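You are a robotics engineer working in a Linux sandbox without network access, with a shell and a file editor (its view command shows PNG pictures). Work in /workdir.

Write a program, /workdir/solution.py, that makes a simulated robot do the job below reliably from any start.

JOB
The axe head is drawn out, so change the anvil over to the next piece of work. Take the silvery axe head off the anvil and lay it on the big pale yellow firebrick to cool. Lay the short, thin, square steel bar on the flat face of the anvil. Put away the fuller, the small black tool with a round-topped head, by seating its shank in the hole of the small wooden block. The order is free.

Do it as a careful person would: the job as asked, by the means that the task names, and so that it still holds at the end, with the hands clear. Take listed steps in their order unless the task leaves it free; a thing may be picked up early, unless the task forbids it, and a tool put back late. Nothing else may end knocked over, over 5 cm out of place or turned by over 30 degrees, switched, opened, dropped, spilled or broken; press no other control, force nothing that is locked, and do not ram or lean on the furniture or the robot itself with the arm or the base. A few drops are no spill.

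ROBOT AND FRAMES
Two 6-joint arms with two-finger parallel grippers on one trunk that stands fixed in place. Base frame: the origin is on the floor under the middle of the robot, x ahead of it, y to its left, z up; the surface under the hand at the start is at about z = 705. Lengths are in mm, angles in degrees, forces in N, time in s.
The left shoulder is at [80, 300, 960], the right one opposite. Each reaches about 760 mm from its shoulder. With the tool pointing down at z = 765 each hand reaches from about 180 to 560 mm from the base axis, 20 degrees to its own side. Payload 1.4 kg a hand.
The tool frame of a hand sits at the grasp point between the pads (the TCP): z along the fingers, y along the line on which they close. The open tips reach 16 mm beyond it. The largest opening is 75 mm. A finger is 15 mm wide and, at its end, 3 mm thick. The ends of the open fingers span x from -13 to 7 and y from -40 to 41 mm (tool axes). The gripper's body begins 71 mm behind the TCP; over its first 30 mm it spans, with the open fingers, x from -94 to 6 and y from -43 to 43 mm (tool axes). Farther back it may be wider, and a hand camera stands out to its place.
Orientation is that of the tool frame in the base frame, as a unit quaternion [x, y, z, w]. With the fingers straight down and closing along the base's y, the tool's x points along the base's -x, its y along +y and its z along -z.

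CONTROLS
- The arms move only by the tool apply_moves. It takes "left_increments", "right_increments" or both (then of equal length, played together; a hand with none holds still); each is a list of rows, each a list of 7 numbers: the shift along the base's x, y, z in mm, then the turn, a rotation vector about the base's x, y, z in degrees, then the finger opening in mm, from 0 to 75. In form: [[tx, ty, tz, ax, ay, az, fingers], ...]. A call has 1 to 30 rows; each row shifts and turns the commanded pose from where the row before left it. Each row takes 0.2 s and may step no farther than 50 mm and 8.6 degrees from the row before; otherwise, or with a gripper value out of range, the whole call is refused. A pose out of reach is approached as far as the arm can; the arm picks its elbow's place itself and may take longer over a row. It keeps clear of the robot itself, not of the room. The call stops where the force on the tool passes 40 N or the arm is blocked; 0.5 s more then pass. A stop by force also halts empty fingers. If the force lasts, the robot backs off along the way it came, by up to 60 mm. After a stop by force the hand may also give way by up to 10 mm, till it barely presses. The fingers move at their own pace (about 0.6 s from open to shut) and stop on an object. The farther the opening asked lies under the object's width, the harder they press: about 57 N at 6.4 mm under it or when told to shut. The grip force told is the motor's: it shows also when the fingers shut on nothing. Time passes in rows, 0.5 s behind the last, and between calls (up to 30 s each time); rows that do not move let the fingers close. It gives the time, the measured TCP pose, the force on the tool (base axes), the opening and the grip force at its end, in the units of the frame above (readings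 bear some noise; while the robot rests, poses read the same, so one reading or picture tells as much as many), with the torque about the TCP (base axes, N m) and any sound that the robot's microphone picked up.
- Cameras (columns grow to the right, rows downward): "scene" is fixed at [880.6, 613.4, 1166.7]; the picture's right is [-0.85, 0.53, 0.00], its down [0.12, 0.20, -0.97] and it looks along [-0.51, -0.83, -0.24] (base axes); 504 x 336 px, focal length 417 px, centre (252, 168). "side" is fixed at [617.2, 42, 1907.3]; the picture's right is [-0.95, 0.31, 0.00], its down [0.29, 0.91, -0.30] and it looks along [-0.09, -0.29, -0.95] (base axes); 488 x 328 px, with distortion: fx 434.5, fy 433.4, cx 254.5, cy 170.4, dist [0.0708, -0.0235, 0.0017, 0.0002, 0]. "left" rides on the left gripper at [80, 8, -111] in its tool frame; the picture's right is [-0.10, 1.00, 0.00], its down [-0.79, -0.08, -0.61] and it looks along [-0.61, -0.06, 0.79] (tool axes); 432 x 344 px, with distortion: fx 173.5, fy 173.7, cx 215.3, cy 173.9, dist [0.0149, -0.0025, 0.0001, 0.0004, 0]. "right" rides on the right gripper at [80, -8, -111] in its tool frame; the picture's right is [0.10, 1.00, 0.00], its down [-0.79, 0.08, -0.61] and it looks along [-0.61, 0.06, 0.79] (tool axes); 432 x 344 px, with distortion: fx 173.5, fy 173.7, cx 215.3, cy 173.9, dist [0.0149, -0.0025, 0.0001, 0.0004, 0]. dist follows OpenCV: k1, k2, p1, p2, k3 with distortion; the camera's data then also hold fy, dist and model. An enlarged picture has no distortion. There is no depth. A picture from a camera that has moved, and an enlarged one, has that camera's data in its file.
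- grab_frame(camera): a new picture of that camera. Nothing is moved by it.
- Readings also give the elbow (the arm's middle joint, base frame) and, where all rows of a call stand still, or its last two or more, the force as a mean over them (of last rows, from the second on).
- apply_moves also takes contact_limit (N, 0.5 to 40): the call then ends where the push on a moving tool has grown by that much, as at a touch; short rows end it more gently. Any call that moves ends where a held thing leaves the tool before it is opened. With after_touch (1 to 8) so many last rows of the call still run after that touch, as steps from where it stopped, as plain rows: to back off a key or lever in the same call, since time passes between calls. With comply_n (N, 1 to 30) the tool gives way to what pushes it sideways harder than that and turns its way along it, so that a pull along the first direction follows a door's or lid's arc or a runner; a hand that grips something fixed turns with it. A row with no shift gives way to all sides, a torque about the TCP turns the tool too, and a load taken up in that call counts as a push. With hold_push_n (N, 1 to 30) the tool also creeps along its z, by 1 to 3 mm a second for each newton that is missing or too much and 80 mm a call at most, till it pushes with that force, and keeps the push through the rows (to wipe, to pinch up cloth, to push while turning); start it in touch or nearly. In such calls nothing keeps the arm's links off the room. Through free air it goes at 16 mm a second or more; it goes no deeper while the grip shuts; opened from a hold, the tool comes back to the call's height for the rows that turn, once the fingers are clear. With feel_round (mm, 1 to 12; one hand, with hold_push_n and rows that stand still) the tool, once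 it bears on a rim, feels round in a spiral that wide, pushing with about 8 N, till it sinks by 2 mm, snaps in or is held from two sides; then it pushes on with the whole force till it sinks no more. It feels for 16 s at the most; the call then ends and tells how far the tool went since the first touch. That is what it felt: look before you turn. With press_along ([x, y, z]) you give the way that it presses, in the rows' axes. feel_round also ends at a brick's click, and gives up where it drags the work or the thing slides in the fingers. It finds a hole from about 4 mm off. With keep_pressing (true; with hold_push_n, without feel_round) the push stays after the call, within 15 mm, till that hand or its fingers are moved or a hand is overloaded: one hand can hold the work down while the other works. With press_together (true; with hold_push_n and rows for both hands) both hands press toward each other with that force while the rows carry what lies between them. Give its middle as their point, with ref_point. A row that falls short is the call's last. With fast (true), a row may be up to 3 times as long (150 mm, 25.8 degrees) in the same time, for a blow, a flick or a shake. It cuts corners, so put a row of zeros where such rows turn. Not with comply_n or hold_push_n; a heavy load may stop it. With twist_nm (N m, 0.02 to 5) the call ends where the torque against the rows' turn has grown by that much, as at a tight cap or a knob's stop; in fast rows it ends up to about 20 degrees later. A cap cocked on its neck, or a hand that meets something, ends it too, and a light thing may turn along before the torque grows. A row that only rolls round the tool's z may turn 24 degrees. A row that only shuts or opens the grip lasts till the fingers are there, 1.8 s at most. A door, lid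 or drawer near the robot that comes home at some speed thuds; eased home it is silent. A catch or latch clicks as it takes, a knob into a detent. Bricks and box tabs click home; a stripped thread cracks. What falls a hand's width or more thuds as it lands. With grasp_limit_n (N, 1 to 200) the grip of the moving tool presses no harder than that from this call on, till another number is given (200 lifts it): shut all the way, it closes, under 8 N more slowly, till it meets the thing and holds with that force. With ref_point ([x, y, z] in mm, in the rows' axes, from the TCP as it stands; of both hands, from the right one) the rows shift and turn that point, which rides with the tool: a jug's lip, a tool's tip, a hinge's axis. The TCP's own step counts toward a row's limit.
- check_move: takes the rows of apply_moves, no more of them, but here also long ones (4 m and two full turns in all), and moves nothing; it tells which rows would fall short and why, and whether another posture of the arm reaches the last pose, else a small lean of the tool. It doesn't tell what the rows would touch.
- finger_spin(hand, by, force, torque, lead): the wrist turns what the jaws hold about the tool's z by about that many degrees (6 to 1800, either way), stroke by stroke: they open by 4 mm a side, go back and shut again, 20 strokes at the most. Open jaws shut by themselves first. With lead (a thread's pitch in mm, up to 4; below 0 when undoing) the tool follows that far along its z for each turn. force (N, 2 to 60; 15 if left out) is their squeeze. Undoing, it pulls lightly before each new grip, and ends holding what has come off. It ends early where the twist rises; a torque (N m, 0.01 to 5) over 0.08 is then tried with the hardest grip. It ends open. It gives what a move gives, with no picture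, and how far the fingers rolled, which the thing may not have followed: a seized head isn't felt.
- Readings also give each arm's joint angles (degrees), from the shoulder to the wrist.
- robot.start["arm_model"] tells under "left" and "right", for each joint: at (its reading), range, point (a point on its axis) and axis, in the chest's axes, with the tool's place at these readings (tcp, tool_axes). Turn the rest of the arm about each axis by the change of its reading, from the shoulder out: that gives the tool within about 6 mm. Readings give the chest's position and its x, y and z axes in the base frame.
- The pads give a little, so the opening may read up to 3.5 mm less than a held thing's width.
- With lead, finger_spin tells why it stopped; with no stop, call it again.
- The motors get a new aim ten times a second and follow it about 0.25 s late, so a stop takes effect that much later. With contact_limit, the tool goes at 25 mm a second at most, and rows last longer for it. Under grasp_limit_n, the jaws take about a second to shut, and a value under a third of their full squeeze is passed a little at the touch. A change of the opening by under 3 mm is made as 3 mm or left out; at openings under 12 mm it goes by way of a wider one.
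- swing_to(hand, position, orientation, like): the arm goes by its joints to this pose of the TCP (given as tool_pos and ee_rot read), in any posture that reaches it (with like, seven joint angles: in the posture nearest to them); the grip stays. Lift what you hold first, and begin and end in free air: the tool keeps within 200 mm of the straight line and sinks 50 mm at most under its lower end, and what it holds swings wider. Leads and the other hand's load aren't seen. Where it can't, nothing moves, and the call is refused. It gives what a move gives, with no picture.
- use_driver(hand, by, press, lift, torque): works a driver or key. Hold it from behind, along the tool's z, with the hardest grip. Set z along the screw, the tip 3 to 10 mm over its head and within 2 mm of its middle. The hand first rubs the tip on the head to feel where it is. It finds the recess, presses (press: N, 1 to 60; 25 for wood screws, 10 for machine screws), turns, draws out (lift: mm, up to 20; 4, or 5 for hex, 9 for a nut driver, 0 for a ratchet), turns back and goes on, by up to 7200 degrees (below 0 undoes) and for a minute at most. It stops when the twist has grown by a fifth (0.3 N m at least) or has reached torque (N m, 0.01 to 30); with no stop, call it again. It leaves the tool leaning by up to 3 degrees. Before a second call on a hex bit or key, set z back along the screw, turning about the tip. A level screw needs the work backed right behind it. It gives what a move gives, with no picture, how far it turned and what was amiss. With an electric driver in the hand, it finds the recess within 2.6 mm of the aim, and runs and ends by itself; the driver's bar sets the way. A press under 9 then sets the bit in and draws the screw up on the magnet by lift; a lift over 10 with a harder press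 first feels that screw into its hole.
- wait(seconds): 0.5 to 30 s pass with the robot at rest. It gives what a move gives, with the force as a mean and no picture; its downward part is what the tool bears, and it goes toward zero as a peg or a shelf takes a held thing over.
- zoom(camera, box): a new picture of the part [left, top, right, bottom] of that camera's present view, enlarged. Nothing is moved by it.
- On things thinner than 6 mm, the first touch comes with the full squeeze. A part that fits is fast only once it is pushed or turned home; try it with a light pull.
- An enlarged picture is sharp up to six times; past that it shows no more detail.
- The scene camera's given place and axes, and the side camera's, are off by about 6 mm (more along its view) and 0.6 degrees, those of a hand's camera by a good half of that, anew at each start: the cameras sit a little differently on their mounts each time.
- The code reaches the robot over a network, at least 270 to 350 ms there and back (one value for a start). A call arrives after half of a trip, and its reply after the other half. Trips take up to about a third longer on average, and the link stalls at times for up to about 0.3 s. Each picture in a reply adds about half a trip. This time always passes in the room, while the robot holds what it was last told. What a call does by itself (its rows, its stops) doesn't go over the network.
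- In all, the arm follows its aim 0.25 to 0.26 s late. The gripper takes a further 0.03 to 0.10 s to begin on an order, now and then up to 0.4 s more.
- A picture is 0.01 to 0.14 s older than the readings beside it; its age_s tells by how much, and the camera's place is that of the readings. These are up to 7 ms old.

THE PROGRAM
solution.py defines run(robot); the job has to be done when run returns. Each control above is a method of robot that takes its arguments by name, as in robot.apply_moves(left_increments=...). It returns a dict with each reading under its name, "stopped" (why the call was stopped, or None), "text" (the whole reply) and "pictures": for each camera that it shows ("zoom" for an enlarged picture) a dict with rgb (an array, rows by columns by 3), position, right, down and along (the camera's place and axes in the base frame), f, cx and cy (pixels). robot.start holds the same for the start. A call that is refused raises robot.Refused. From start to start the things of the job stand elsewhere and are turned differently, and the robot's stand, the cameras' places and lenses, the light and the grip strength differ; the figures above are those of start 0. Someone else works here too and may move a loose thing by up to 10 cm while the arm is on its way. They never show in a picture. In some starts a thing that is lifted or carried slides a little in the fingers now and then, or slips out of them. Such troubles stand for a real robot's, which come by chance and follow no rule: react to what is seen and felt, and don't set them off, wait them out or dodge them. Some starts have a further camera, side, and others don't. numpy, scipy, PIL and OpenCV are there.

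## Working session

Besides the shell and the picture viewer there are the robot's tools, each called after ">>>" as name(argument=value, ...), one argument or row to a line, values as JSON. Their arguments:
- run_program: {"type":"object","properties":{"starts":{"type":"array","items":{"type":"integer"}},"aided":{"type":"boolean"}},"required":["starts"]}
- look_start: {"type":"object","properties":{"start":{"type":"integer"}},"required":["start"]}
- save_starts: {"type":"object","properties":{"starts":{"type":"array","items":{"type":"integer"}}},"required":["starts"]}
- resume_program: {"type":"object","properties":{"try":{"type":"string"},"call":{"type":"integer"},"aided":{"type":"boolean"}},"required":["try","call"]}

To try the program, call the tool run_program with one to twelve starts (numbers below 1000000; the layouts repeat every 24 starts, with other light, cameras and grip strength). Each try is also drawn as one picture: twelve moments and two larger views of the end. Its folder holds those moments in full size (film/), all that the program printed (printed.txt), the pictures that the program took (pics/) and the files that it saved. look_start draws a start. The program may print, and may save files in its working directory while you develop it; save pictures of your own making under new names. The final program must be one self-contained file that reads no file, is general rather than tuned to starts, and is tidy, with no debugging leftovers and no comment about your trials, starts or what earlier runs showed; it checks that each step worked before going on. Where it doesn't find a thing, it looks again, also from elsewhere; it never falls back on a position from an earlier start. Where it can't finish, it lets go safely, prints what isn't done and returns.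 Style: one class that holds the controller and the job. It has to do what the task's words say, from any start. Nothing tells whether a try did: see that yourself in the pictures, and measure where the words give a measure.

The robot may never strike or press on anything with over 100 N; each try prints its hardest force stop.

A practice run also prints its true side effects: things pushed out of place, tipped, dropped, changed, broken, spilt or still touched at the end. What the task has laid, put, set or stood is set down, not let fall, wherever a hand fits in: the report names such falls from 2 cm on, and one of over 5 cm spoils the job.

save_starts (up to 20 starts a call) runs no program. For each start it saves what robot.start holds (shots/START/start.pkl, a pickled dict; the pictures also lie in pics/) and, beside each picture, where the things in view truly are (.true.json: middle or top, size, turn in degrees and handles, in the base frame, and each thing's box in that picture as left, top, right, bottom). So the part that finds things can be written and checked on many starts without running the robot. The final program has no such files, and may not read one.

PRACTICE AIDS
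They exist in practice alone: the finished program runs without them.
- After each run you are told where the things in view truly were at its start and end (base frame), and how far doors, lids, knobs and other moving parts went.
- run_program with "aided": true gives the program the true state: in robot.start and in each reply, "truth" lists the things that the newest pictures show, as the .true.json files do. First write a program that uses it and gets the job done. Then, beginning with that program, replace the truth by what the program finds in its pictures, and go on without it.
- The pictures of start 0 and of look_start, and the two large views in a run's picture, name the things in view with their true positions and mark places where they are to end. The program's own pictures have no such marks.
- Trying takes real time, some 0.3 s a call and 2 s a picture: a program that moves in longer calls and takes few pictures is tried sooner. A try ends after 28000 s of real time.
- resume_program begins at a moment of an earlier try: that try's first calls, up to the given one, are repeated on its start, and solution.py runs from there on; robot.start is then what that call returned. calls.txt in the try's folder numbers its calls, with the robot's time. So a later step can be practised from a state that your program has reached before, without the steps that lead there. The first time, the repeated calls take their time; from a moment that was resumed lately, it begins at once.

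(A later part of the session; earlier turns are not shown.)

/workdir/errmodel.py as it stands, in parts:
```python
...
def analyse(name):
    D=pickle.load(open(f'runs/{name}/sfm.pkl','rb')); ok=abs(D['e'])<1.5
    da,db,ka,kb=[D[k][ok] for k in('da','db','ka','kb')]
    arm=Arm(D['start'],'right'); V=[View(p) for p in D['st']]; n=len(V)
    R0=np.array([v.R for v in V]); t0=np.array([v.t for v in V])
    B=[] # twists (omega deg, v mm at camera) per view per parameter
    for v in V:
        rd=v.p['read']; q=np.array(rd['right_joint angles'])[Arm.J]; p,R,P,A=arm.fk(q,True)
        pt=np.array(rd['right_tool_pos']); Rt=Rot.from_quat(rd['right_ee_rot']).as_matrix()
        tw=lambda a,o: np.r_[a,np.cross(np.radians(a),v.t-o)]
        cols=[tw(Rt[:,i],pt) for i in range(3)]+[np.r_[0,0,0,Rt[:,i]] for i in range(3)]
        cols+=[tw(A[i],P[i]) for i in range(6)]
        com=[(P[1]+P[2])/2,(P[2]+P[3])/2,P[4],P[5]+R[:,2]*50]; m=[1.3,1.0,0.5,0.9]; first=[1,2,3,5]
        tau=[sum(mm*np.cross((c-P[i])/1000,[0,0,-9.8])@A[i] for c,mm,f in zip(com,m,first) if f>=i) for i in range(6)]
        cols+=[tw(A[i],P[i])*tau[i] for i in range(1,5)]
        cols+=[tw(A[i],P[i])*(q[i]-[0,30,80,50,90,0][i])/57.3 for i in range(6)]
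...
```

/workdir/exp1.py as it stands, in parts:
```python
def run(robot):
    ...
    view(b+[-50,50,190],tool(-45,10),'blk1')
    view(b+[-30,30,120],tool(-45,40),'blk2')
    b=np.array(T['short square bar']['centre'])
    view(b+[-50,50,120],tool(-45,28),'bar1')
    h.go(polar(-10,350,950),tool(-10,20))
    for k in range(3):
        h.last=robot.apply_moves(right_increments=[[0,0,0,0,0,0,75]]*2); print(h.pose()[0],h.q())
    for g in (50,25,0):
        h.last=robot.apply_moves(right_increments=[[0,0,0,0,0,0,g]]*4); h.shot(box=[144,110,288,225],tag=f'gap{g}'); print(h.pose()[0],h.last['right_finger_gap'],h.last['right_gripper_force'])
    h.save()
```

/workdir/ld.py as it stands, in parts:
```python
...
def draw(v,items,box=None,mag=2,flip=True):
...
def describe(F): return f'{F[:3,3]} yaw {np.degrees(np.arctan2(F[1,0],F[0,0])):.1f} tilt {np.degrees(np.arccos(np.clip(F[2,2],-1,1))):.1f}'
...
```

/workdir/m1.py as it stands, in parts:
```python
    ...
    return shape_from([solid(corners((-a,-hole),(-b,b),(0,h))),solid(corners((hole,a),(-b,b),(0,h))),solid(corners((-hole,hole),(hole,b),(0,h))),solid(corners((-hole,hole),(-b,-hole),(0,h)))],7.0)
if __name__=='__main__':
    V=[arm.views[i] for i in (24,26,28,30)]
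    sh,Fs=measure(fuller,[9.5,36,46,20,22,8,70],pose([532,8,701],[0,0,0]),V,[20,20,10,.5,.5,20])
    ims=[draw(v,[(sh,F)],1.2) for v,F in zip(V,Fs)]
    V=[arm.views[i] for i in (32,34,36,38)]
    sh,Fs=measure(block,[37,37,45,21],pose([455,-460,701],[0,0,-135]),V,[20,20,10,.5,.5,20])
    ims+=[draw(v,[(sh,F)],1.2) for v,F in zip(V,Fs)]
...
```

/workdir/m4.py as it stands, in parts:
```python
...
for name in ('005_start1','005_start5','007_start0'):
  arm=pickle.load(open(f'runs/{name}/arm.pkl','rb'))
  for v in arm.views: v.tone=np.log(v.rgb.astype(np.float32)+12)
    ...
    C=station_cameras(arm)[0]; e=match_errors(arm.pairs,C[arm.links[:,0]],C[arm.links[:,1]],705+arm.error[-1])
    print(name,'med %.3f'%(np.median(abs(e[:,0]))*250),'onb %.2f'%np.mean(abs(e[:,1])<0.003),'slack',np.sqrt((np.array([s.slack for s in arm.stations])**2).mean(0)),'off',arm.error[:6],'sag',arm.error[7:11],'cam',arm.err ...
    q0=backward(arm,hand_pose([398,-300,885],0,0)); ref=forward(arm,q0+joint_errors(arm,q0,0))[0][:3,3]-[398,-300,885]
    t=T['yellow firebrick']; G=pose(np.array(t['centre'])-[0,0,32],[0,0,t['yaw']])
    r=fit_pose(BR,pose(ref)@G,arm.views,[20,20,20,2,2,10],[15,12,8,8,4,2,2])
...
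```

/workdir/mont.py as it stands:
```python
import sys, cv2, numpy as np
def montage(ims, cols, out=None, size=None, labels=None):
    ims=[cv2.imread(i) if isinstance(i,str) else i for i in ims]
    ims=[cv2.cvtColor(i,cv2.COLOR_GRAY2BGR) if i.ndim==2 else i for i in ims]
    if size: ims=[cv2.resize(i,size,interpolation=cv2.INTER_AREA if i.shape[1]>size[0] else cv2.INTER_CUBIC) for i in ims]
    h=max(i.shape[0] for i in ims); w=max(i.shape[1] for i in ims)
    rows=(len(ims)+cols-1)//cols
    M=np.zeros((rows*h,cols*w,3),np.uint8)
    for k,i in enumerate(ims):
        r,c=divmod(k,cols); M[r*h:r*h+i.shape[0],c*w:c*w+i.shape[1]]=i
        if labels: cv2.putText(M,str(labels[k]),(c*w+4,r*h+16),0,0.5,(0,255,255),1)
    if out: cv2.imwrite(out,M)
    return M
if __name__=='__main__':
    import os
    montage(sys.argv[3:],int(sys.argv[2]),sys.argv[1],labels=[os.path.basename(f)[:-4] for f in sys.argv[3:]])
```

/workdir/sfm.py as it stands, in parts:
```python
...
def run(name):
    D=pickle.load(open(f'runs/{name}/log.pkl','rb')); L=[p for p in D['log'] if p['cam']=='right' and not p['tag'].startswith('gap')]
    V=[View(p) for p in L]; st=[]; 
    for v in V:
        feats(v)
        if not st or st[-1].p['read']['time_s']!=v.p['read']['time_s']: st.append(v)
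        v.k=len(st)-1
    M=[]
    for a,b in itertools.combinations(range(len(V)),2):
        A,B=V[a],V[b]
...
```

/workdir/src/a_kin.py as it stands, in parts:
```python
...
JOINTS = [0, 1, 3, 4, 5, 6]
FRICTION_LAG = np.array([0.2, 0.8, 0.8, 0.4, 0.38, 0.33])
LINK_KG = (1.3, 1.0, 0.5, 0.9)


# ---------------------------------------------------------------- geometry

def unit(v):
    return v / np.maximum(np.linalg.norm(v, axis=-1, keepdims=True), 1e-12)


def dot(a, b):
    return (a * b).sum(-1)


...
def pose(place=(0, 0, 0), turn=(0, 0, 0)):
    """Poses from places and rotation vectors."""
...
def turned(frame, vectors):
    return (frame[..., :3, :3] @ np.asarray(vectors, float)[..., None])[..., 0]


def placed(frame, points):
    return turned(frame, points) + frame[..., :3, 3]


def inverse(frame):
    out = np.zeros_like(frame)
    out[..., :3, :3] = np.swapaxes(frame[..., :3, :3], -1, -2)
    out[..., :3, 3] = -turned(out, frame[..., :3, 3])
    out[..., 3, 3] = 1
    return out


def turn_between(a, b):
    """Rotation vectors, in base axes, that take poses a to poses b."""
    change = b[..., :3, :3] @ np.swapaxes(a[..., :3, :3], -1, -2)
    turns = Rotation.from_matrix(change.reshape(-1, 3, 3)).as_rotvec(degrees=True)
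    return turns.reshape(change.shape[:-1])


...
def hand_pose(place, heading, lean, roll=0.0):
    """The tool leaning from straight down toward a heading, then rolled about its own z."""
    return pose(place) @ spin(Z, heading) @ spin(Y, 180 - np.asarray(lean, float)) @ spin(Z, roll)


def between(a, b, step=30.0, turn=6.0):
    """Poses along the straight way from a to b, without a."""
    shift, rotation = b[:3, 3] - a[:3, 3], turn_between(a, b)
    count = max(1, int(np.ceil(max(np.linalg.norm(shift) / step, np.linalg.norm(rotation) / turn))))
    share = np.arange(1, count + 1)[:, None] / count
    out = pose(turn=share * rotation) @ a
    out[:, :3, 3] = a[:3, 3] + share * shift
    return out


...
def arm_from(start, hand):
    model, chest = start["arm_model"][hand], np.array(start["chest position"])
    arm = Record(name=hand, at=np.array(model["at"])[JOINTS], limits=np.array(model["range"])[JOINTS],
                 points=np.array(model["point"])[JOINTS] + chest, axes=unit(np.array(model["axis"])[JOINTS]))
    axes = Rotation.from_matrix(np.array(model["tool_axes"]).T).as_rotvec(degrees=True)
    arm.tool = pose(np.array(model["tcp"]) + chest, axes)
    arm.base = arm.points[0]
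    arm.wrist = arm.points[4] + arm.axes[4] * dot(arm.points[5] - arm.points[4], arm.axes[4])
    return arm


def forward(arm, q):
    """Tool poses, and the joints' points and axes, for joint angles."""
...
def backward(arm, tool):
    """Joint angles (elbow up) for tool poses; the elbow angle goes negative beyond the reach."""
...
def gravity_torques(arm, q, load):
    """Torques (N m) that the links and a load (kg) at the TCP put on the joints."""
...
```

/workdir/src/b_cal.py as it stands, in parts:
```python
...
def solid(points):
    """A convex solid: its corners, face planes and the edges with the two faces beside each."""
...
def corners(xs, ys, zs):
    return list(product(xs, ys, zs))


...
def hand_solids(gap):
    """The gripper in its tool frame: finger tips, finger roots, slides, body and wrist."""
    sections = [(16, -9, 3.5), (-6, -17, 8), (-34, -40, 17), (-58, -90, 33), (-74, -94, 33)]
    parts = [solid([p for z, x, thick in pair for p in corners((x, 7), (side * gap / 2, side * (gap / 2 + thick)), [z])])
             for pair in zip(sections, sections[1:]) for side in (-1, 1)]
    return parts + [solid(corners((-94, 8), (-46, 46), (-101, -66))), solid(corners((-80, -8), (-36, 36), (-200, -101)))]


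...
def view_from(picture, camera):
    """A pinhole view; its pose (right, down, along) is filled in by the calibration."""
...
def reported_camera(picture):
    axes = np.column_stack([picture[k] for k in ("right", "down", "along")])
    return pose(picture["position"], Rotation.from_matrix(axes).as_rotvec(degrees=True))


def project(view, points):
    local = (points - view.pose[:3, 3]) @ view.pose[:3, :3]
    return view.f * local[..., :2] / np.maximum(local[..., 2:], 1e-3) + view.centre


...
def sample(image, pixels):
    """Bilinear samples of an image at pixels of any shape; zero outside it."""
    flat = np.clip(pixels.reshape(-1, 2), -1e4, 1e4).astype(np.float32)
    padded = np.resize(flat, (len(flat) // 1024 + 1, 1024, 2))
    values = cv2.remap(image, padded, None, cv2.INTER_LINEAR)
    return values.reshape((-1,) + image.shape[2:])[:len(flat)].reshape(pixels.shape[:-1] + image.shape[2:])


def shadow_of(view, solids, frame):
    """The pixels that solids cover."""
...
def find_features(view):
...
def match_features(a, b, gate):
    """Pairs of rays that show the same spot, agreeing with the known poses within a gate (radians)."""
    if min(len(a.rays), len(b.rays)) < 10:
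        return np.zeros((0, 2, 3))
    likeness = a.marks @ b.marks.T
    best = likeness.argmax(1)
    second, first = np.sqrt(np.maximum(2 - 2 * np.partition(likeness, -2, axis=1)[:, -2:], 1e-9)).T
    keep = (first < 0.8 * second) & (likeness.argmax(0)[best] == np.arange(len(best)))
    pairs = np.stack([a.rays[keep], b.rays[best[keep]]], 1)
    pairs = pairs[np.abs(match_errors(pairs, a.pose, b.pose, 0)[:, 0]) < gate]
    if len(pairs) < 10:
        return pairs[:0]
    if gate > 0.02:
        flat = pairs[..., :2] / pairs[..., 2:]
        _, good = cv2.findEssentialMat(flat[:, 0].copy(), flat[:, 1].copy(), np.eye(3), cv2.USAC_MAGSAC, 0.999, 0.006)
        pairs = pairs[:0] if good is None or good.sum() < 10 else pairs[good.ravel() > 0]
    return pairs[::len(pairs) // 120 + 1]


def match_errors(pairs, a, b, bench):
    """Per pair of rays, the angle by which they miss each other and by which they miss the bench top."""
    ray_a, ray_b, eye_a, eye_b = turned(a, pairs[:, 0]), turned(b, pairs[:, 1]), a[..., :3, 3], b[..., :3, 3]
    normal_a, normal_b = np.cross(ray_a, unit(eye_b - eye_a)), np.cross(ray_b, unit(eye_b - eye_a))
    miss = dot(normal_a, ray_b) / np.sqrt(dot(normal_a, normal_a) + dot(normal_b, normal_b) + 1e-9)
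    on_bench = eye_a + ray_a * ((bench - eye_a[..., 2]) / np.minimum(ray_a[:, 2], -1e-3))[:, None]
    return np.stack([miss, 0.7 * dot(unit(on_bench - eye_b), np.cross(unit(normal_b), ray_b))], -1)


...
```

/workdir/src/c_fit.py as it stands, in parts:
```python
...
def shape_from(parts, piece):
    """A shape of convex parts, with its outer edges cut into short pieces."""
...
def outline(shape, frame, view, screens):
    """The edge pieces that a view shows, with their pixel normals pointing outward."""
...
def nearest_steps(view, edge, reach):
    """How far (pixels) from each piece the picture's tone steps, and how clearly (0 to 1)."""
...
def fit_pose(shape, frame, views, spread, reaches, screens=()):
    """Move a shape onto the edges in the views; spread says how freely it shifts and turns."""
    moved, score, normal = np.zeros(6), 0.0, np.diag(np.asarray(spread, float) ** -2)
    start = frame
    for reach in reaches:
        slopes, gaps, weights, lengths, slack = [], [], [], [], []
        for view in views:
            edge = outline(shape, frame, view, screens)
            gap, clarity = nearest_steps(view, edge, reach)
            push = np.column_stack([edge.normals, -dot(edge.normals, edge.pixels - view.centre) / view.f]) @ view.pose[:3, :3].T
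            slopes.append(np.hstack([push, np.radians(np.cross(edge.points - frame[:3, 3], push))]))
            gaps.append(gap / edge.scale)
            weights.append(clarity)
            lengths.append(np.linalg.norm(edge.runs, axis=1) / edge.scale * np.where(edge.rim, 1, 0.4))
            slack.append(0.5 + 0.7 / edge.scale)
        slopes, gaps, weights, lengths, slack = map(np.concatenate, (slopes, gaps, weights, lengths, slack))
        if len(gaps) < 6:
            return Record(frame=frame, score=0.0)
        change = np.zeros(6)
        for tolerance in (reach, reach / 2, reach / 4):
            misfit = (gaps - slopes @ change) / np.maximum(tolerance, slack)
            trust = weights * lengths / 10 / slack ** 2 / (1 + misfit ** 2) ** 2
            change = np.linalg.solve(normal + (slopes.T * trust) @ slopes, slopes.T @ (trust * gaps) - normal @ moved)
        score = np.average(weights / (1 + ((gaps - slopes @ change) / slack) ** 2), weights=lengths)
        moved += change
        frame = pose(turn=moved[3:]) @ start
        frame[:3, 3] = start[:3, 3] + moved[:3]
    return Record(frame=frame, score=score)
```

View /workdir/pics/a.png

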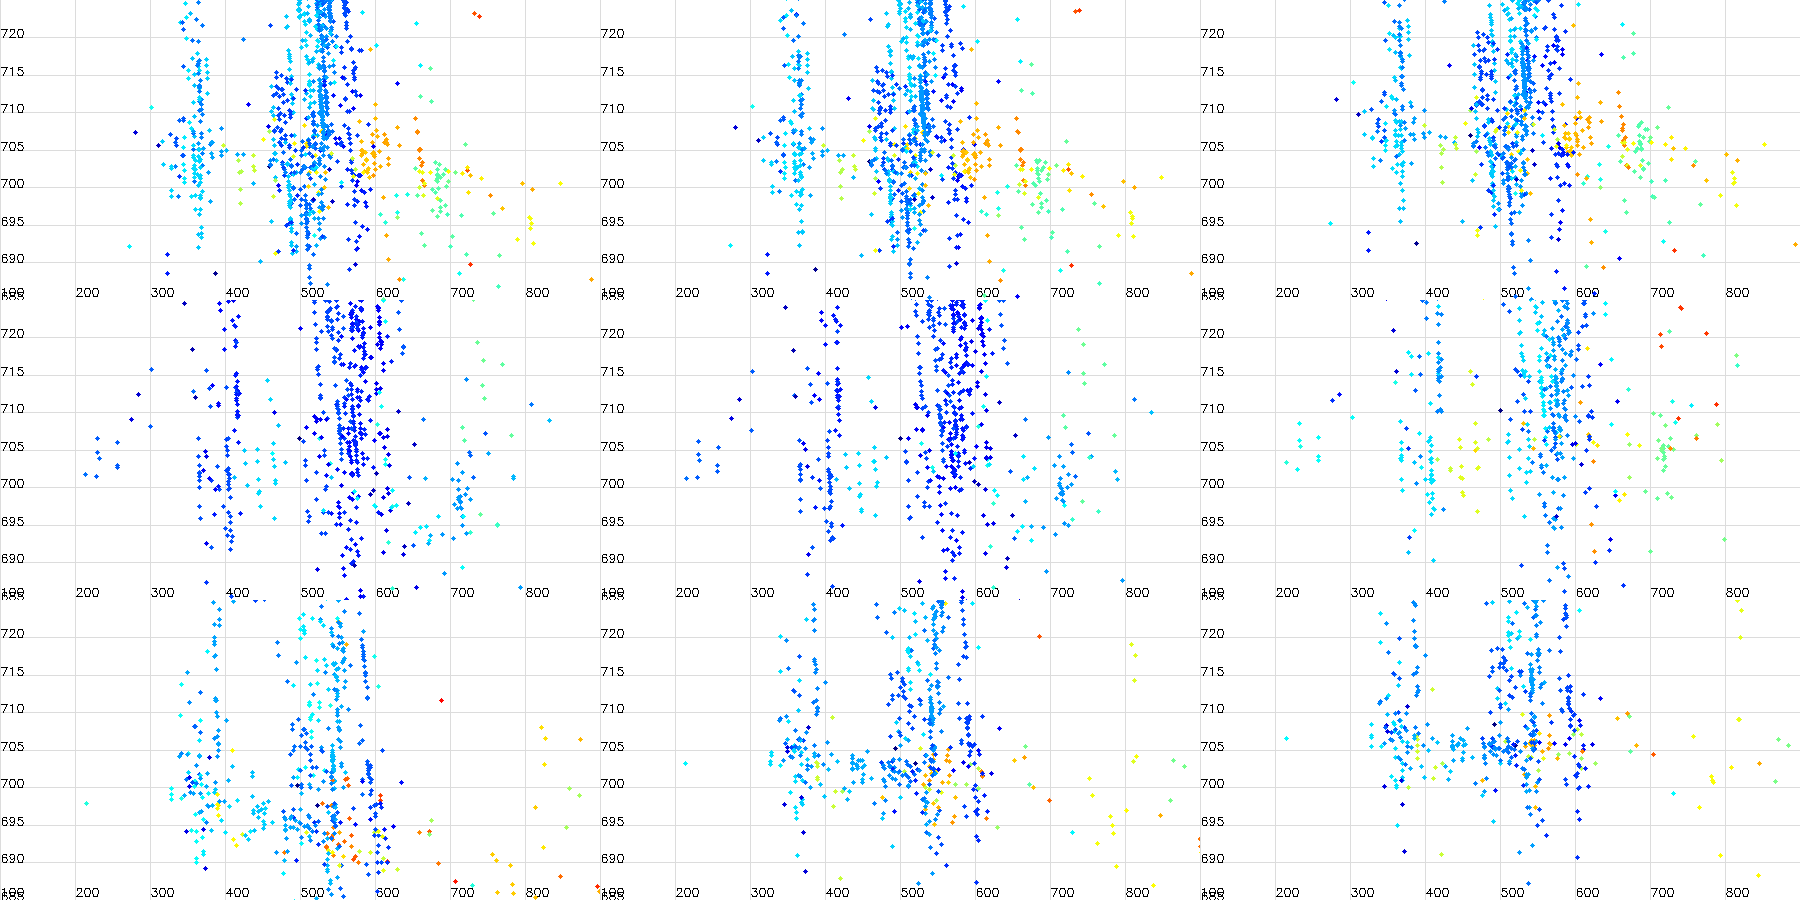

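```bash
cd /workdir && python3 - <<'EOF'
s=open('src/b_cal.py').read()
i=s.index('def match_errors'); 
s=s[:i]+'''def ray_misses(pairs, a, b):
    """The angles by which pairs of rays from cameras a and b miss each other."""
    ray_a, ray_b, line = turned(a, pairs[:, 0]), turned(b, pairs[:, 1]), unit(b[..., :3, 3] - a[..., :3, 3])
    normal_a, normal_b = np.cross(ray_a, line), np.cross(ray_b, line)
    return dot(normal_a, ray_b) / np.sqrt(dot(normal_a, normal_a) + dot(normal_b, normal_b) + 1e-9)


# ---------------------------------------------------------------- arm calibration

def true_tool(arm, q, load, slack=0.0):
    """Like forward, but with the calibrated joint errors; the arm's home place is taken as read."""
    def bent(q, load, slack):
        return forward(arm, q + arm.error[:6] + arm.error[6:12] * extra_torques(arm, q, load) + slack)

    shift = (forward(arm, arm.home)[0] - bent(arm.home, 0.0, 0.0)[0])[:3, 3] * (X + Y)
    tool, points, axes = bent(q, load, slack)
    return pose(shift) @ tool, points + shift, axes


def extra_torques(arm, q, load):
    return gravity_torques(arm, q, load) - gravity_torques(arm, arm.home, 0.0)


def station_cameras(arm):
    """True camera poses at the arm's picture stations, and how the errors and the slack move them."""
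    q, load, slack, mount = (np.array([getattr(s, k) for s in arm.stations]) for k in ("q", "load", "slack", "mount"))
    tool, points, axes = true_tool(arm, q, load, slack)
    cameras = tool @ mount @ pose(arm.error[12:15], arm.error[15:])
    by_joint = np.concatenate([np.cross(np.radians(axes), cameras[:, None, :3, 3] - points), axes], -1)
    chain = np.zeros((len(q), 6, len(arm.error) + 6 * len(q)))
    for i, (camera, joints, torques) in enumerate(zip(cameras, by_joint, extra_torques(arm, q, load))):
        chain[i, :, :18] = np.hstack([joints.T, joints.T * torques, np.kron(np.eye(2), camera[:3, :3])])
        chain[i, :, 18 + 6 * i:24 + 6 * i] = joints.T
    return cameras, chain.reshape(6 * len(q), -1)


def calibrate(arm, scales):
    """Adjust the arm's errors till the matched features meet, at shrinking robust scales (radians)."""
    size = 6 * len(arm.stations)
    weight = np.concatenate([ERROR_SPREAD, np.full(size, SLACK_SPREAD)]) ** -2.0
    first, second = arm.links.T
    columns = np.column_stack([6 * first[:, None] + np.arange(6), 6 * second[:, None] + np.arange(6)])
    for scale in scales if len(arm.pairs) else ():
        cameras, chain = station_cameras(arm)
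        misses = ray_misses(arm.pairs, cameras[first], cameras[second])
        slopes = np.zeros((len(misses), 12))
        for k, step in enumerate(np.eye(6) * 1e-3):
            moved = nudged(cameras, step)
            slopes[:, k] = (ray_misses(arm.pairs, moved[first], cameras[second]) - misses) * 1e3
            slopes[:, 6 + k] = (ray_misses(arm.pairs, cameras[first], moved[second]) - misses) * 1e3
        trusted = slopes * (0.25 / (scale * (1 + (misses / scale / 1.5) ** 2)) ** 2)[:, None]
        normal = np.bincount((columns[:, :, None] * size + columns[:, None]).ravel(),
                             (trusted[:, :, None] * slopes[:, None]).ravel(), size * size).reshape(size, size)
        pull = np.bincount(columns.ravel(), (trusted * misses[:, None]).ravel(), size)
        state = np.concatenate([arm.error - ERROR_GUESS] + [s.slack for s in arm.stations])
        state -= np.linalg.solve(chain.T @ normal @ chain + np.diag(weight), chain.T @ pull + weight * state)
        arm.error = ERROR_GUESS + state[:18]
        for station, slack in zip(arm.stations, state[18:].reshape(-1, 6)):
            station.slack = slack
    for station, camera in zip(arm.stations, station_cameras(arm)[0]):
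        for view in station.views:
            view.pose = camera
'''
s=s.replace("np.abs(match_errors(pairs, a.pose, b.pose, 0)[:, 0])","np.abs(ray_misses(pairs, a.pose, b.pose))")
open('src/b_cal.py','w').write(s)
s=open('src/a_kin.py').read()
s=s.replace('''LINK_KG = (1.3, 1.0, 0.5, 0.9)
''','''LINK_KG = (1.3, 1.0, 0.5, 0.9)
BENCH_Z = 705.0

# An arm's errors: joint offsets, joint sag per N m, shift and turn of the camera on its mount.
ERROR_GUESS = np.array([0] * 6 + [0, 0.03, 0.02, 0.4, 0.2, 0] + [0.0] * 6)
ERROR_SPREAD = np.array([0.1, 0.1, 0.1, 3, 3, 3] + [1e-3, 0.02, 0.02, 0.1, 0.15, 0.1] + [1.5, 1.5, 6] + [0.3] * 3)
SLACK_SPREAD = 0.12
''')
s=s.replace('''def turn_between(a, b):''','''def nudged(frame, change):
    """A pose shifted, and turned about its own origin, along the base axes."""
    out = pose(turn=change[..., 3:]) @ frame
    out[..., :3, 3] = frame[..., :3, 3] + change[..., :3]
    return out


def turn_between(a, b):''')
s=s.replace('''    share = np.arange(1, count + 1)[:, None] / count
    out = pose(turn=share * rotation) @ a
    out[:, :3, 3] = a[:3, 3] + share * shift
    return out
''','''    return nudged(a, np.arange(1, count + 1)[:, None] / count * np.concatenate([shift, rotation]))
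''')
s=s.replace('''arm.axes[4])
    return arm
''','''arm.axes[4])
    arm.home = backward(arm, hand_pose([arm.base[0] + 340, arm.base[1], BENCH_Z + 180], 0, 0))
    return arm
''')
open('src/a_kin.py','w').write(s)
s=open('src/c_fit.py').read()
s=s.replace('''        frame = pose(turn=moved[3:]) @ start
        frame[:3, 3] = start[:3, 3] + moved[:3]
''','''        frame = nudged(start, moved)
''')
open('src/c_fit.py','w').write(s)
EOF
cat > t_cal.py <<'EOF'
exec(open('ld.py').read())
SC=[0.04,0.02,0.01,0.006,0.004,0.003,0.002,0.002,0.0015,0.0015,0.0015]
def build(name,hand='right',skip=()):
    D=pickle.load(open(f'runs/{name}/log.pkl','rb')); arm=arm_from(D['start'],hand)
    arm.error=ERROR_GUESS.copy(); arm.stations=[]; arm.views=[]; pairs=[];links=[]; t=None
    for p in D['log']:
        if p['cam']!=hand or p['tag'].startswith('gap'): continue
        rd=p['read']; q=np.array(rd[hand+'_joint angles'])[JOINTS]; cam=reported_camera(p)
        if rd['time_s']!=t:
            t=rd['time_s']; arm.stations.append(Record(q=q,load=0.,slack=np.zeros(6),mount=inverse(forward(arm,q)[0])@cam,views=[],tag=p['tag']))
        v=view_from(p,cam); v.station=len(arm.stations)-1; v.tag=p['tag']; v.p=p; arm.stations[-1].views.append(v)
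        m=shadow_of(v,hand_solids(rd[hand+'_finger_gap']),forward(arm,q)[0]); k=int(v.f*0.035)*2+1
        v.clear=1-cv2.dilate(m,np.ones((k,k))).astype(np.float32); v.m=m; v.tone=np.log(v.rgb.astype(np.float32)+12)
        v.rays,v.marks=find_features(v)
        for o in arm.views:
            if o.station!=v.station and o.station not in skip and v.station not in skip:
                pr=match_features(o,v,0.1); pairs.append(pr); links+=[(o.station,v.station)]*len(pr)
        arm.views.append(v)
    arm.pairs=np.concatenate(pairs); arm.links=np.array(links); arm.D=D
    return arm
def report(arm):
    C=station_cameras(arm)[0]; e=ray_misses(arm.pairs,C[arm.links[:,0]],C[arm.links[:,1]])
    print(' n',len(e),'med %.3f'%(np.median(abs(e))*250),'slack',np.sqrt((np.array([s.slack for s in arm.stations])**2).mean(0)),'off',arm.error[:6],'sag',arm.error[7:11],'cam',arm.error[12:])
if __name__=='__main__':
  BR=shape_from([solid(corners((-115,115),(-57,57),(0,64)))],12.)
  for name in sys.argv[1:]:
    arm=build(name,skip=(8,) if name[2]=='7' else ()); calibrate(arm,SC); report(arm)
    t=arm.views[0].p['truth']['yellow firebrick']; G=pose(np.array(t['centre'])-[0,0,32],[0,0,t['yaw']])
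    r=fit_pose(BR,G,arm.views,[20,20,20,2,2,10],[15,12,8,8,4,2,2]); print('  brick',r.frame[:3,3]-G[:3,3],turn_between(G,r.frame),round(r.score,2))
    pickle.dump(arm,open(f'runs/{name}/arm.pkl','wb'))
EOF
python3 t_cal.py 005_start1 005_start5 007_start0
sed -i 's/pose(\[532,8,701\]/pose([537,14,705]/; s/\[37,37,45,21\],pose(\[455,-460,701\]/[41,35,44,21],pose([460,-460,705]/' m1.py; python3 m1.py
```

```text
 n 5147 med 0.231 slack [0.09 0.05 0.05 0.06 0.05 0.05] off [-0.    0.15  0.15  3.3   0.27  3.76] sag [0.05 0.02 0.4  0.24] cam [-0.13  1.07 -3.87 -0.05 -0.03  0.03]
  brick [-2.27 -2.4  -1.44] [-0.22  0.38  0.04] 0.79
 n 3313 med 0.271 slack [0.08 0.03 0.04 0.03 0.05 0.05] off [-0.    0.12  0.1   1.74  1.58  2.99] sag [0.04 0.02 0.4  0.24] cam [-0.78  0.48 10.05  0.18 -0.15 -0.01]
  brick [-0.64 -1.72 -2.65] [-0.1   0.39 -0.48] 0.76
 n 2770 med 0.233 slack [0.08 0.04 0.05 0.04 0.06 0.05] off [-0.    0.15  0.01  3.14  1.95 -2.3 ] sag [0.06 0.02 0.42 0.21] cam [ 0.28  0.51 -3.23  0.09  0.12  0.02]
  brick [-2.18 -0.15 -3.49] [ 0.25  0.8  -0.33] 0.79
[ 8.84 36.85 48.22 20.06 21.64 12.31 71.09] [536.93  16.16 700.97] yaw -0.2 tilt 0.4 0.11865939751695886
[ 8.84 36.77 48.35 20.05 21.6  11.44 71.56] [536.84  16.18 701.  ] yaw -0.2 tilt 0.4 0.10443491694366262
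[ 8.85 36.78 48.3  20.05 21.61 11.48 71.58] [536.81  16.18 701.03] yaw -0.2 tilt 0.4 0.10353262979226323
[ 8.85 36.78 48.31 20.05 21.61 11.47 71.59] [536.81  16.18 701.02] yaw -0.2 tilt 0.4 0.10315993525342129
[ 8.85 36.78 48.31 20.05 21.61 11.48 71.59] [536.81  16.18 701.02] yaw -0.2 tilt 0.4 0.10357637748791246
[ 8.85 36.78 48.31 20.05 21.61 11.47 71.59] [536.81  16.18 701.02] yaw -0.2 tilt 0.4 0.10327861445154315
[39.9  34.83 43.29 21.08] [ 456.38 -461.    705.74] yaw -135.3 tilt 0.9 0.08805959497085859
[39.89 34.82 43.26 21.03] [ 456.39 -461.02  705.77] yaw -135.3 tilt 0.9 0.09255911577377302
[39.89 34.82 43.25 21.04] [ 456.39 -461.02  705.78] yaw -135.3 tilt 0.9 0.08966332583553746
[39.89 34.82 43.25 21.03] [ 456.39 -461.02  705.79] yaw -135.3 tilt 0.9 0.09044202800325794
[39.89 34.82 43.25 21.03] [ 456.39 -461.02  705.79] yaw -135.3 tilt 0.9 0.09094096831549639
[39.89 34.82 43.25 21.04] [ 456.39 -461.02  705.79] yaw -135.3 tilt 0.9 0.09065738835489967
```

View /workdir/pics/a.png

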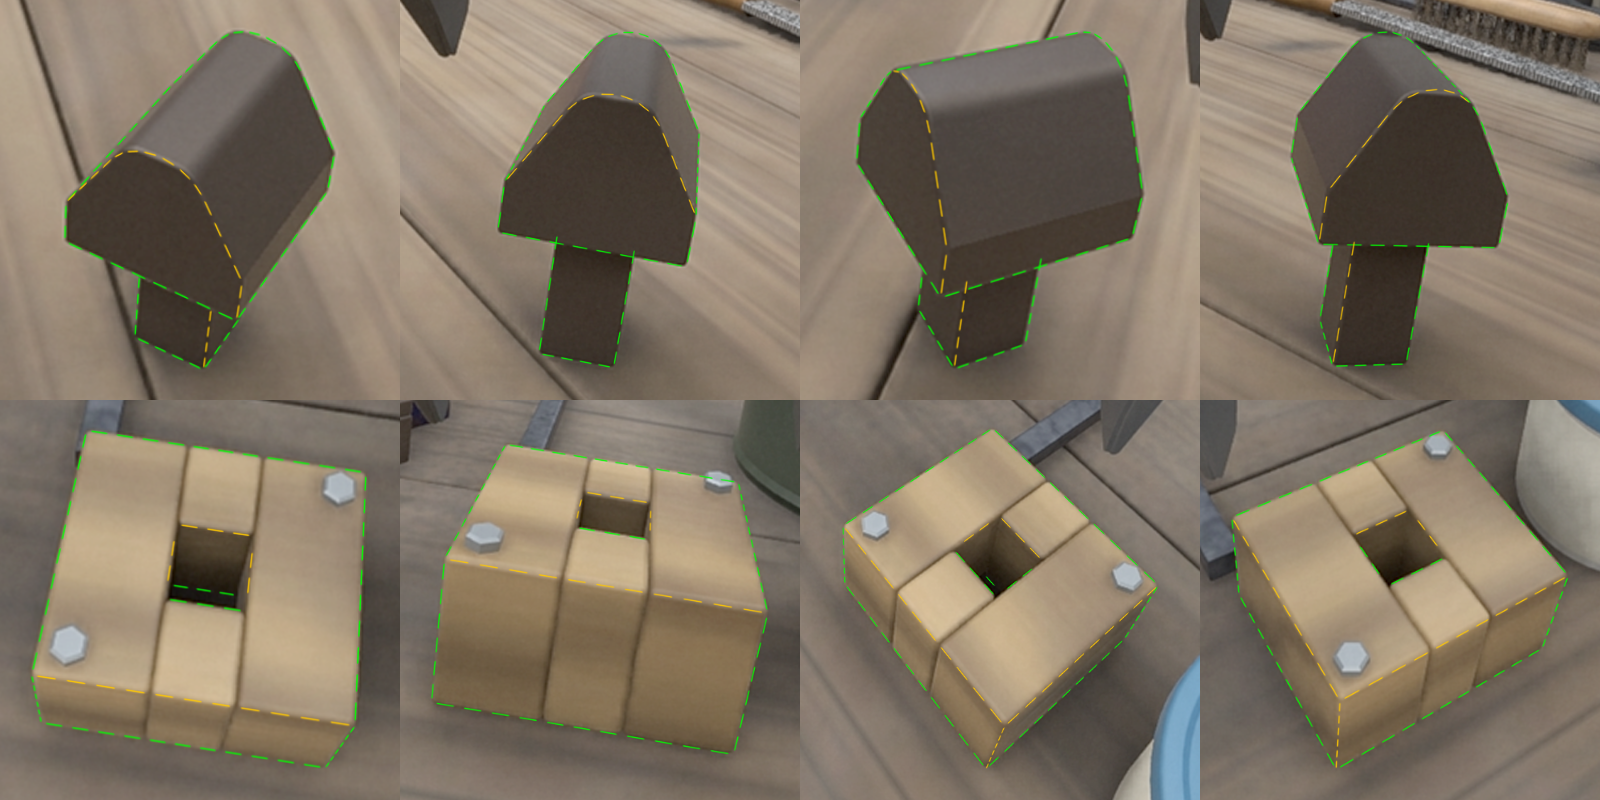

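```bash
cd /workdir && cat >> ld.py <<'EOF'
def ortho(v,F,xs,ys,z,res,g=20):
    gx,gy=np.meshgrid(np.arange(*xs,res),np.arange(ys[1],ys[0],-res)); P=placed(F,np.stack([gx,gy,np.full_like(gx,z)],-1))
    im=sample(v.rgb,project(v,P))[...,::-1].copy(); im=np.uint8(255*(im/255.)**0.8)
    for x in range(-400,401,g):
        for y in range(-400,401,g): cv2.circle(im,(int((x-xs[0])/res),int((ys[1]-y)/res)),1,(0,255,0),-1)
        if xs[0]<x<xs[1] and x%(2*g)==0: u=int((x-xs[0])/res); cv2.putText(im,str(x),(u-10,12),0,0.4,(0,255,255),1)
        if ys[0]<x<ys[1] and x%(2*g)==0: w=int((ys[1]-x)/res); cv2.putText(im,str(x),(2,w+4),0,0.4,(0,255,255),1)
    return im
EOF
python3 - <<'EOF'
exec(open('ld.py').read())
arm=pickle.load(open('runs/007_start0/arm.pkl','rb'))
F=pose([682,-401,920],[0,0,-79])
ims=[ortho(arm.views[i],F,(-220.,260.),(-70.,140.),z,0.5) for i,z in ((8,-4.),(13,-4.),(8,12.),(14,12.),(10,12.),(6,12.))]
montage(ims,2,'pics/a.png')
montage([np.uint8(255*(arm.views[i].rgb[::-1,::-1,::-1]/255.)**.8) for i in (12,16,18,20,22,6)],3,'pics/b.png',size=(648,516))
EOF
```

```text
(no output)
```

View /workdir/pics/a.png

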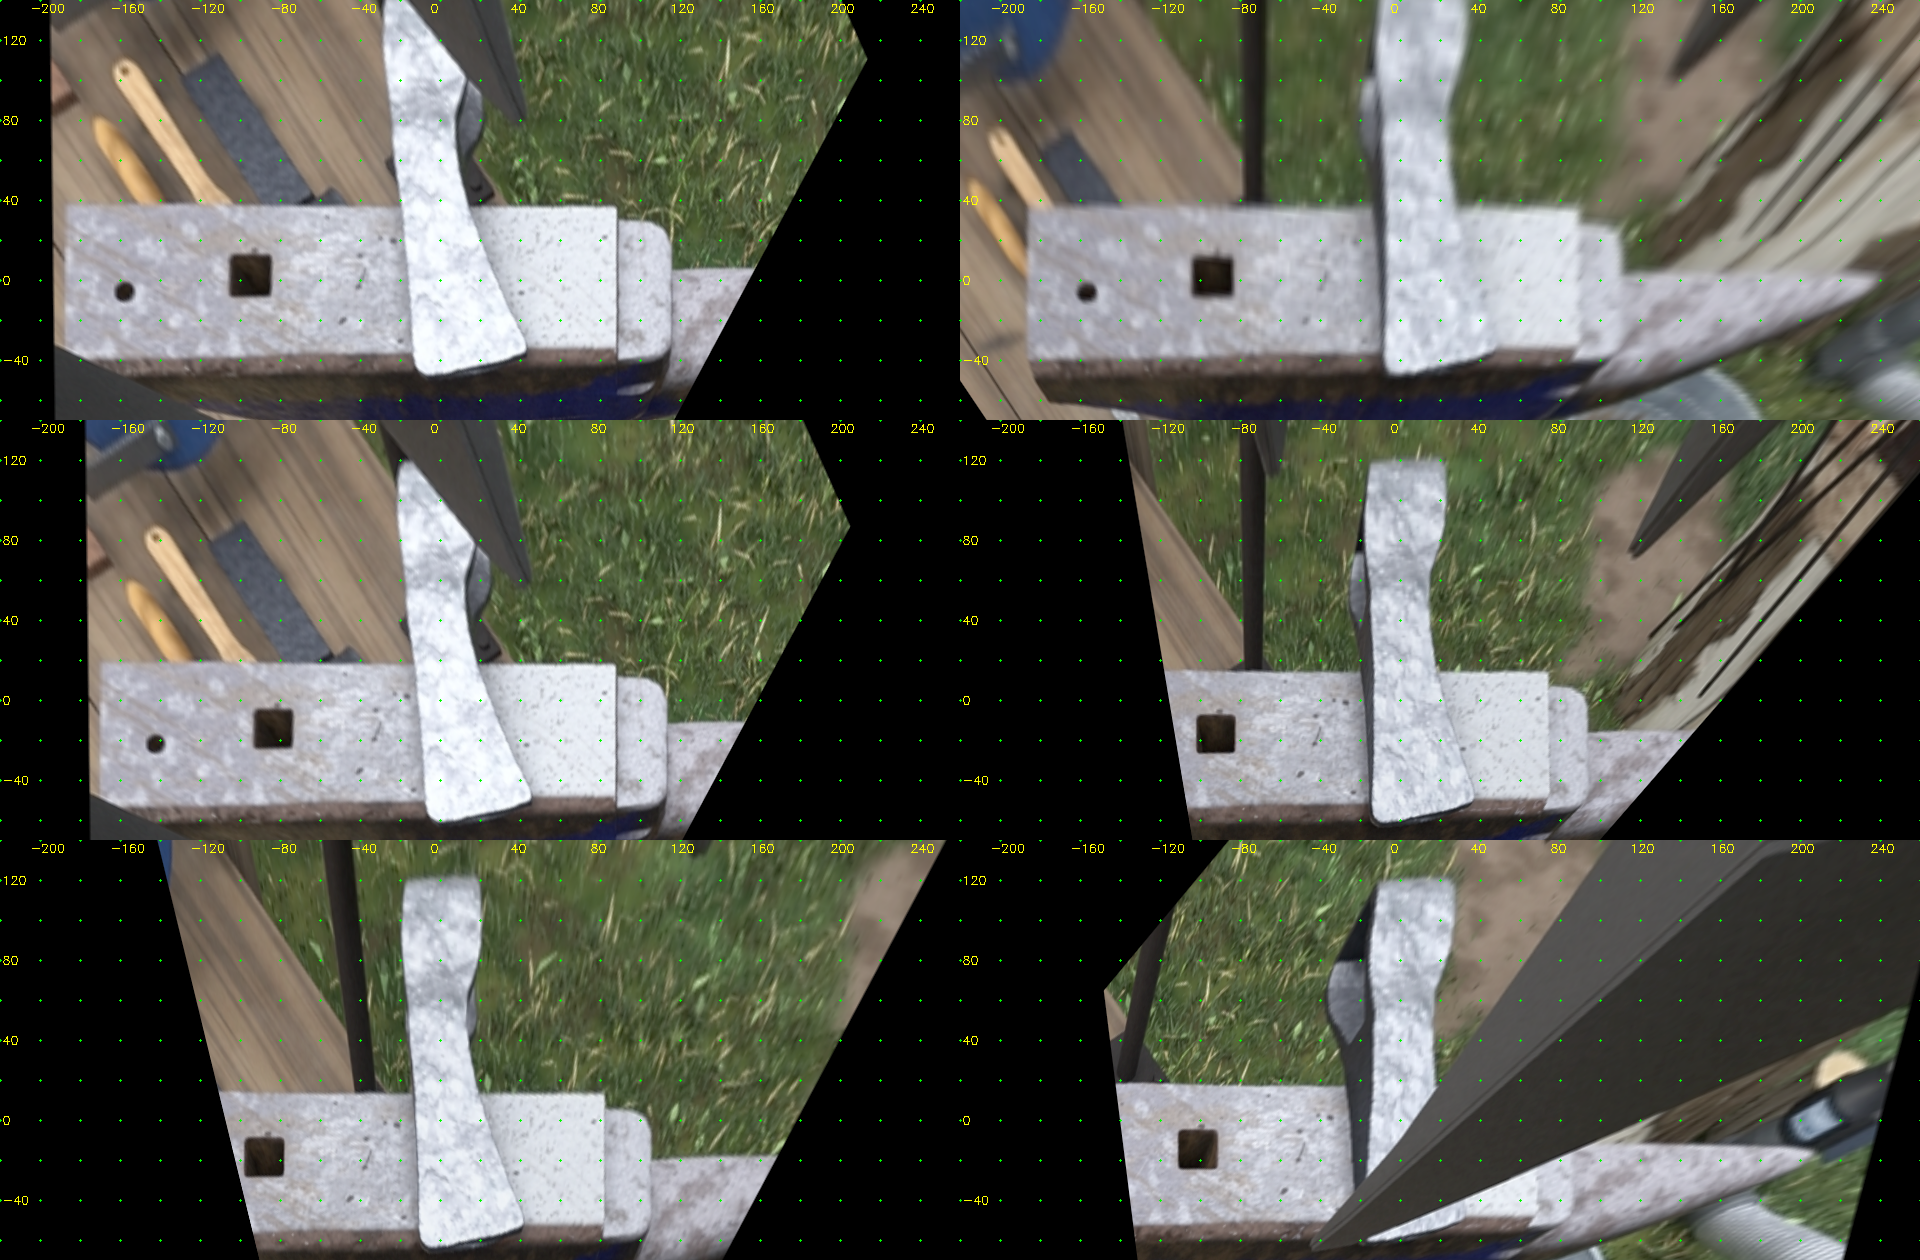

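View /workdir/pics/b.png

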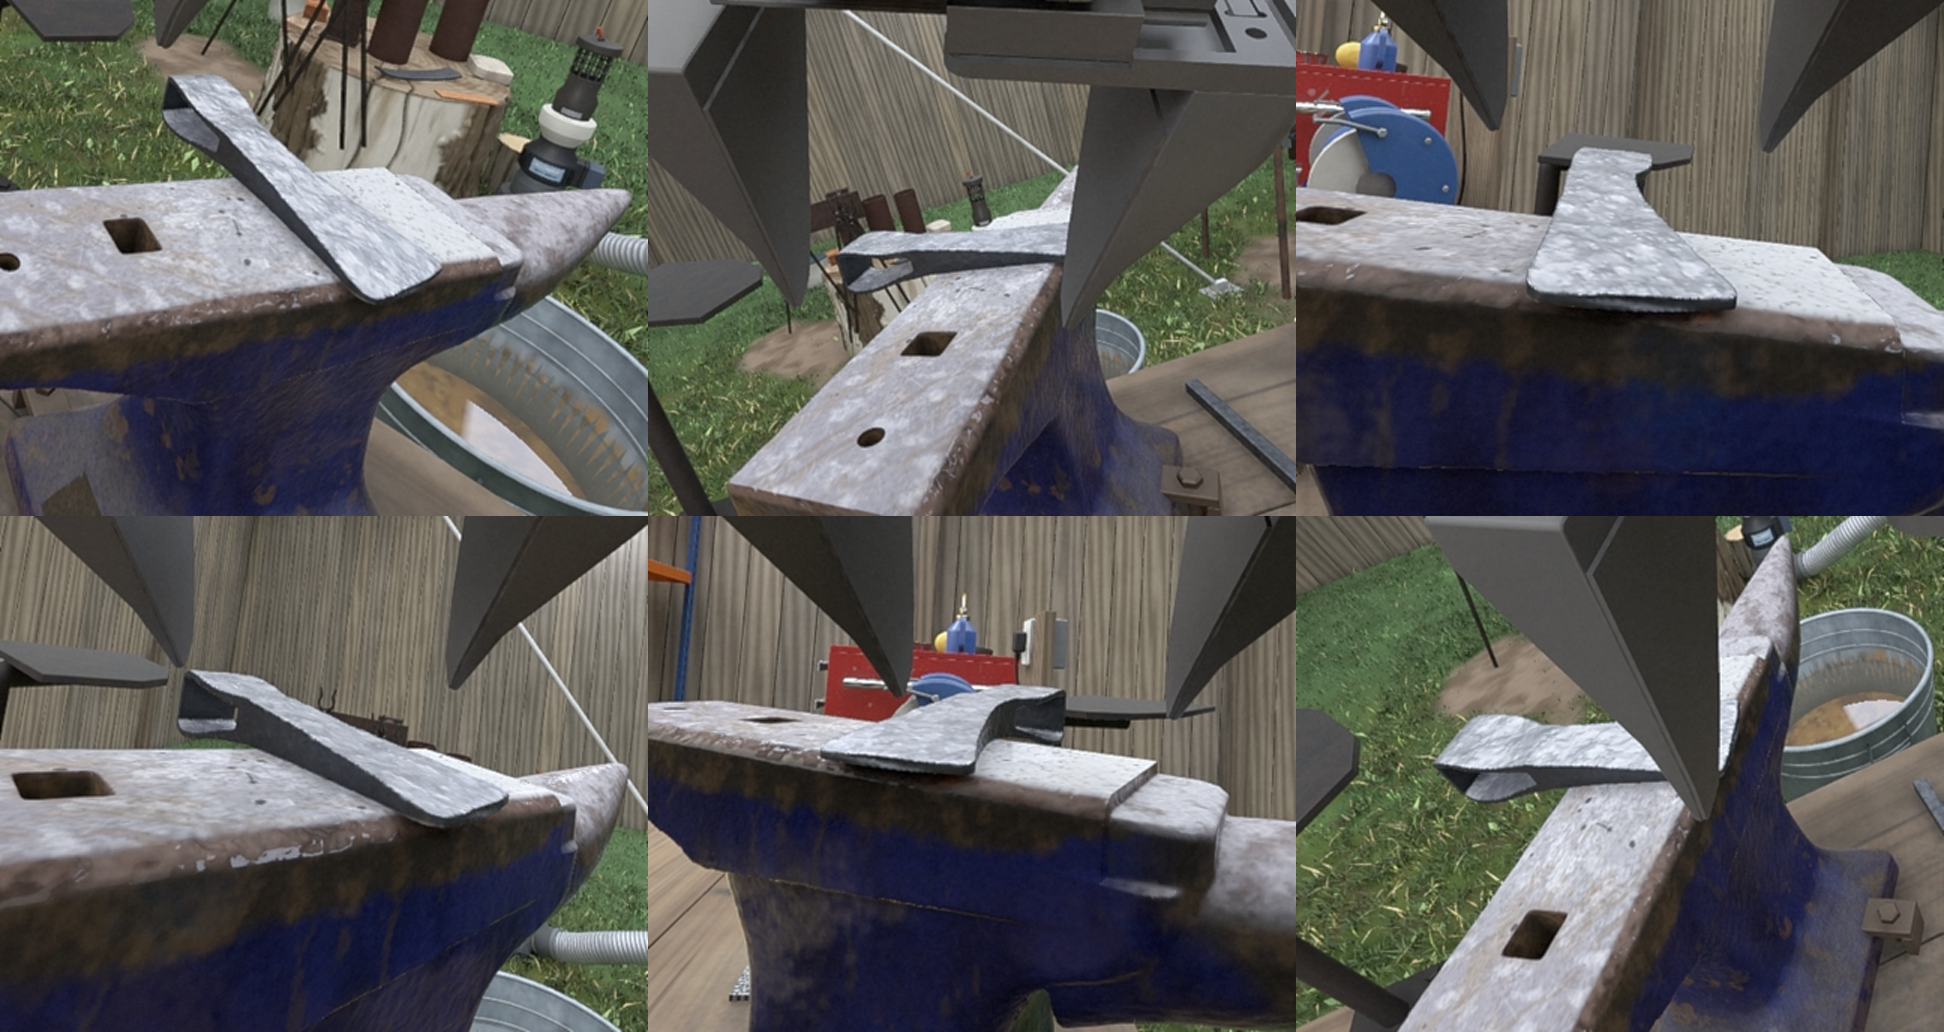

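```bash
cd /workdir && cat > m5.py <<'EOF'
exec(open('m1.py').read().split("if __name__")[0])
def plate(xs,ys,zs,hx,hy):
    return [solid(corners((xs[0],hx[0]),ys,zs)),solid(corners((hx[1],xs[1]),ys,zs)),solid(corners(hx,(ys[0],hy[0]),zs)),solid(corners(hx,(hy[1],ys[1]),zs))]
AN=shape_from(plate((-187,89),(-36,37),(-.8,0),(-104.5,-83.5),(-8,12.5)),10.)
XS=[-52,-20,15,42,62,85,111]
def axe(p):
    S=np.array(p[:28]).reshape(7,4); secs=[corners([x],s[:2],s[2:]) for x,s in zip(XS,S)]
    secs[0]=[(p[28] if y==S[0,0] else p[29],y,z) for x,y,z in secs[0]]; secs[-1]=[(p[30],y,z) for x,y,z in secs[-1]]
    return shape_from([solid(a+b) for a,b in zip(secs,secs[1:])],9.)
P0=[-43,12,0,4, -30,13,0,8, -18,14,0,12.5, -14,15,-1,16, -15,16,-4,19, -21,17,-9,23, -20,17,-6,20, -40,-53,111]
F=pose([682,-401,920],[0,0,-79]); ids=(6,8,10,14,16,18,20,22); V=[arm.views[i] for i in ids]
r=fit_pose(AN,F,V[:4],[20,20,20,1,1,5],[10,6,4,2,2]); print(describe(r.frame),r.score); F=r.frame
A=F@pose(turn=[0,0,90]); sh=axe(P0)
for v in V:
    G=fit_pose(AN,F,[v],[2,2,2,.2,.2,.2],[5,3,2],[(sh,A)]).frame; print(v.tag,G[:3,3]-F[:3,3]); v.pose=F@inverse(G)@v.pose
ims=[draw(v,[(sh,A),(AN,F)],1.35) for v in V]
import __main__
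def measure2(p):
    p=np.array(p,float); p0=p.copy(); n=len(p)
    for it,reach in enumerate((5,4,3,3,2,2,2)):
        sh=axe(p); obs=[]
        for v in V:
            e=outline(sh,A,v,[(AN,F)]); gap,cl=nearest_steps(v,e,reach); idx=cKDTree(sh.middles).query(placed(inverse(A),e.points))[1]
            obs.append((idx,e.pixels+gap[:,None]*e.normals,e.normals,cl/e.scale))
        D=[]
        for k in range(n):
            s2=axe(p+np.eye(n)[k]*0.01); j=cKDTree(s2.middles).query(sh.middles)[1]; d=(s2.middles[j]-sh.middles)/0.01; d[np.linalg.norm(d,axis=1)>3]=0; D.append(d)
        D=np.array(D)
        def res(x):
            M=sh.middles+np.einsum('k,kni->ni',x,D)
            return np.concatenate([(p+x-p0)*.15]+[dot(project(v,placed(A,M[idx]))-px,nr)*w for v,(idx,px,nr,w) in zip(V,obs)])
        p+=least_squares(res,np.zeros(n),loss='cauchy',f_scale=reach/3).x
    return p
p=measure2(P0); print(p[:28].reshape(7,4).round(1),p[28:]); sh=axe(p)
ims=[draw(v,[(sh,A),(AN,F)],1.3) for v in V]
montage(ims,4,'pics/a.png',size=(480,480))
EOF
python3 m5.py
```

```text
[ 681.52 -401.06  916.95] yaw -77.4 tilt 1.2 0.6391613131809951
ax0z [-0.41  0.81  0.6 ]
ax1z [-0.33  0.59  0.21]
ax2z [ 0.6  -0.03 -0.45]
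ax4z [-0.01 -0.35  0.06]
ax5z [-1.77  2.09  0.85]
ax6z [ 0.3  -1.42  0.1 ]
ax7z [-0.97  0.23 -0.2 ]
ax8z [-0.93  1.72  1.73]
[[-42.2  12.1   3.9   3.9]
 [-34.3  12.3   9.5   9. ]
 [-19.6  12.5   0.8  13.6]
 [-12.7  15.6   1.9  18.7]
 [-16.1  16.6  -0.8  19.1]
 [-22.5  17.6  -4.5  21.6]
 [-21.7  14.3  -6.2  22.4]] [-41.12 -52.93 108.82]
```

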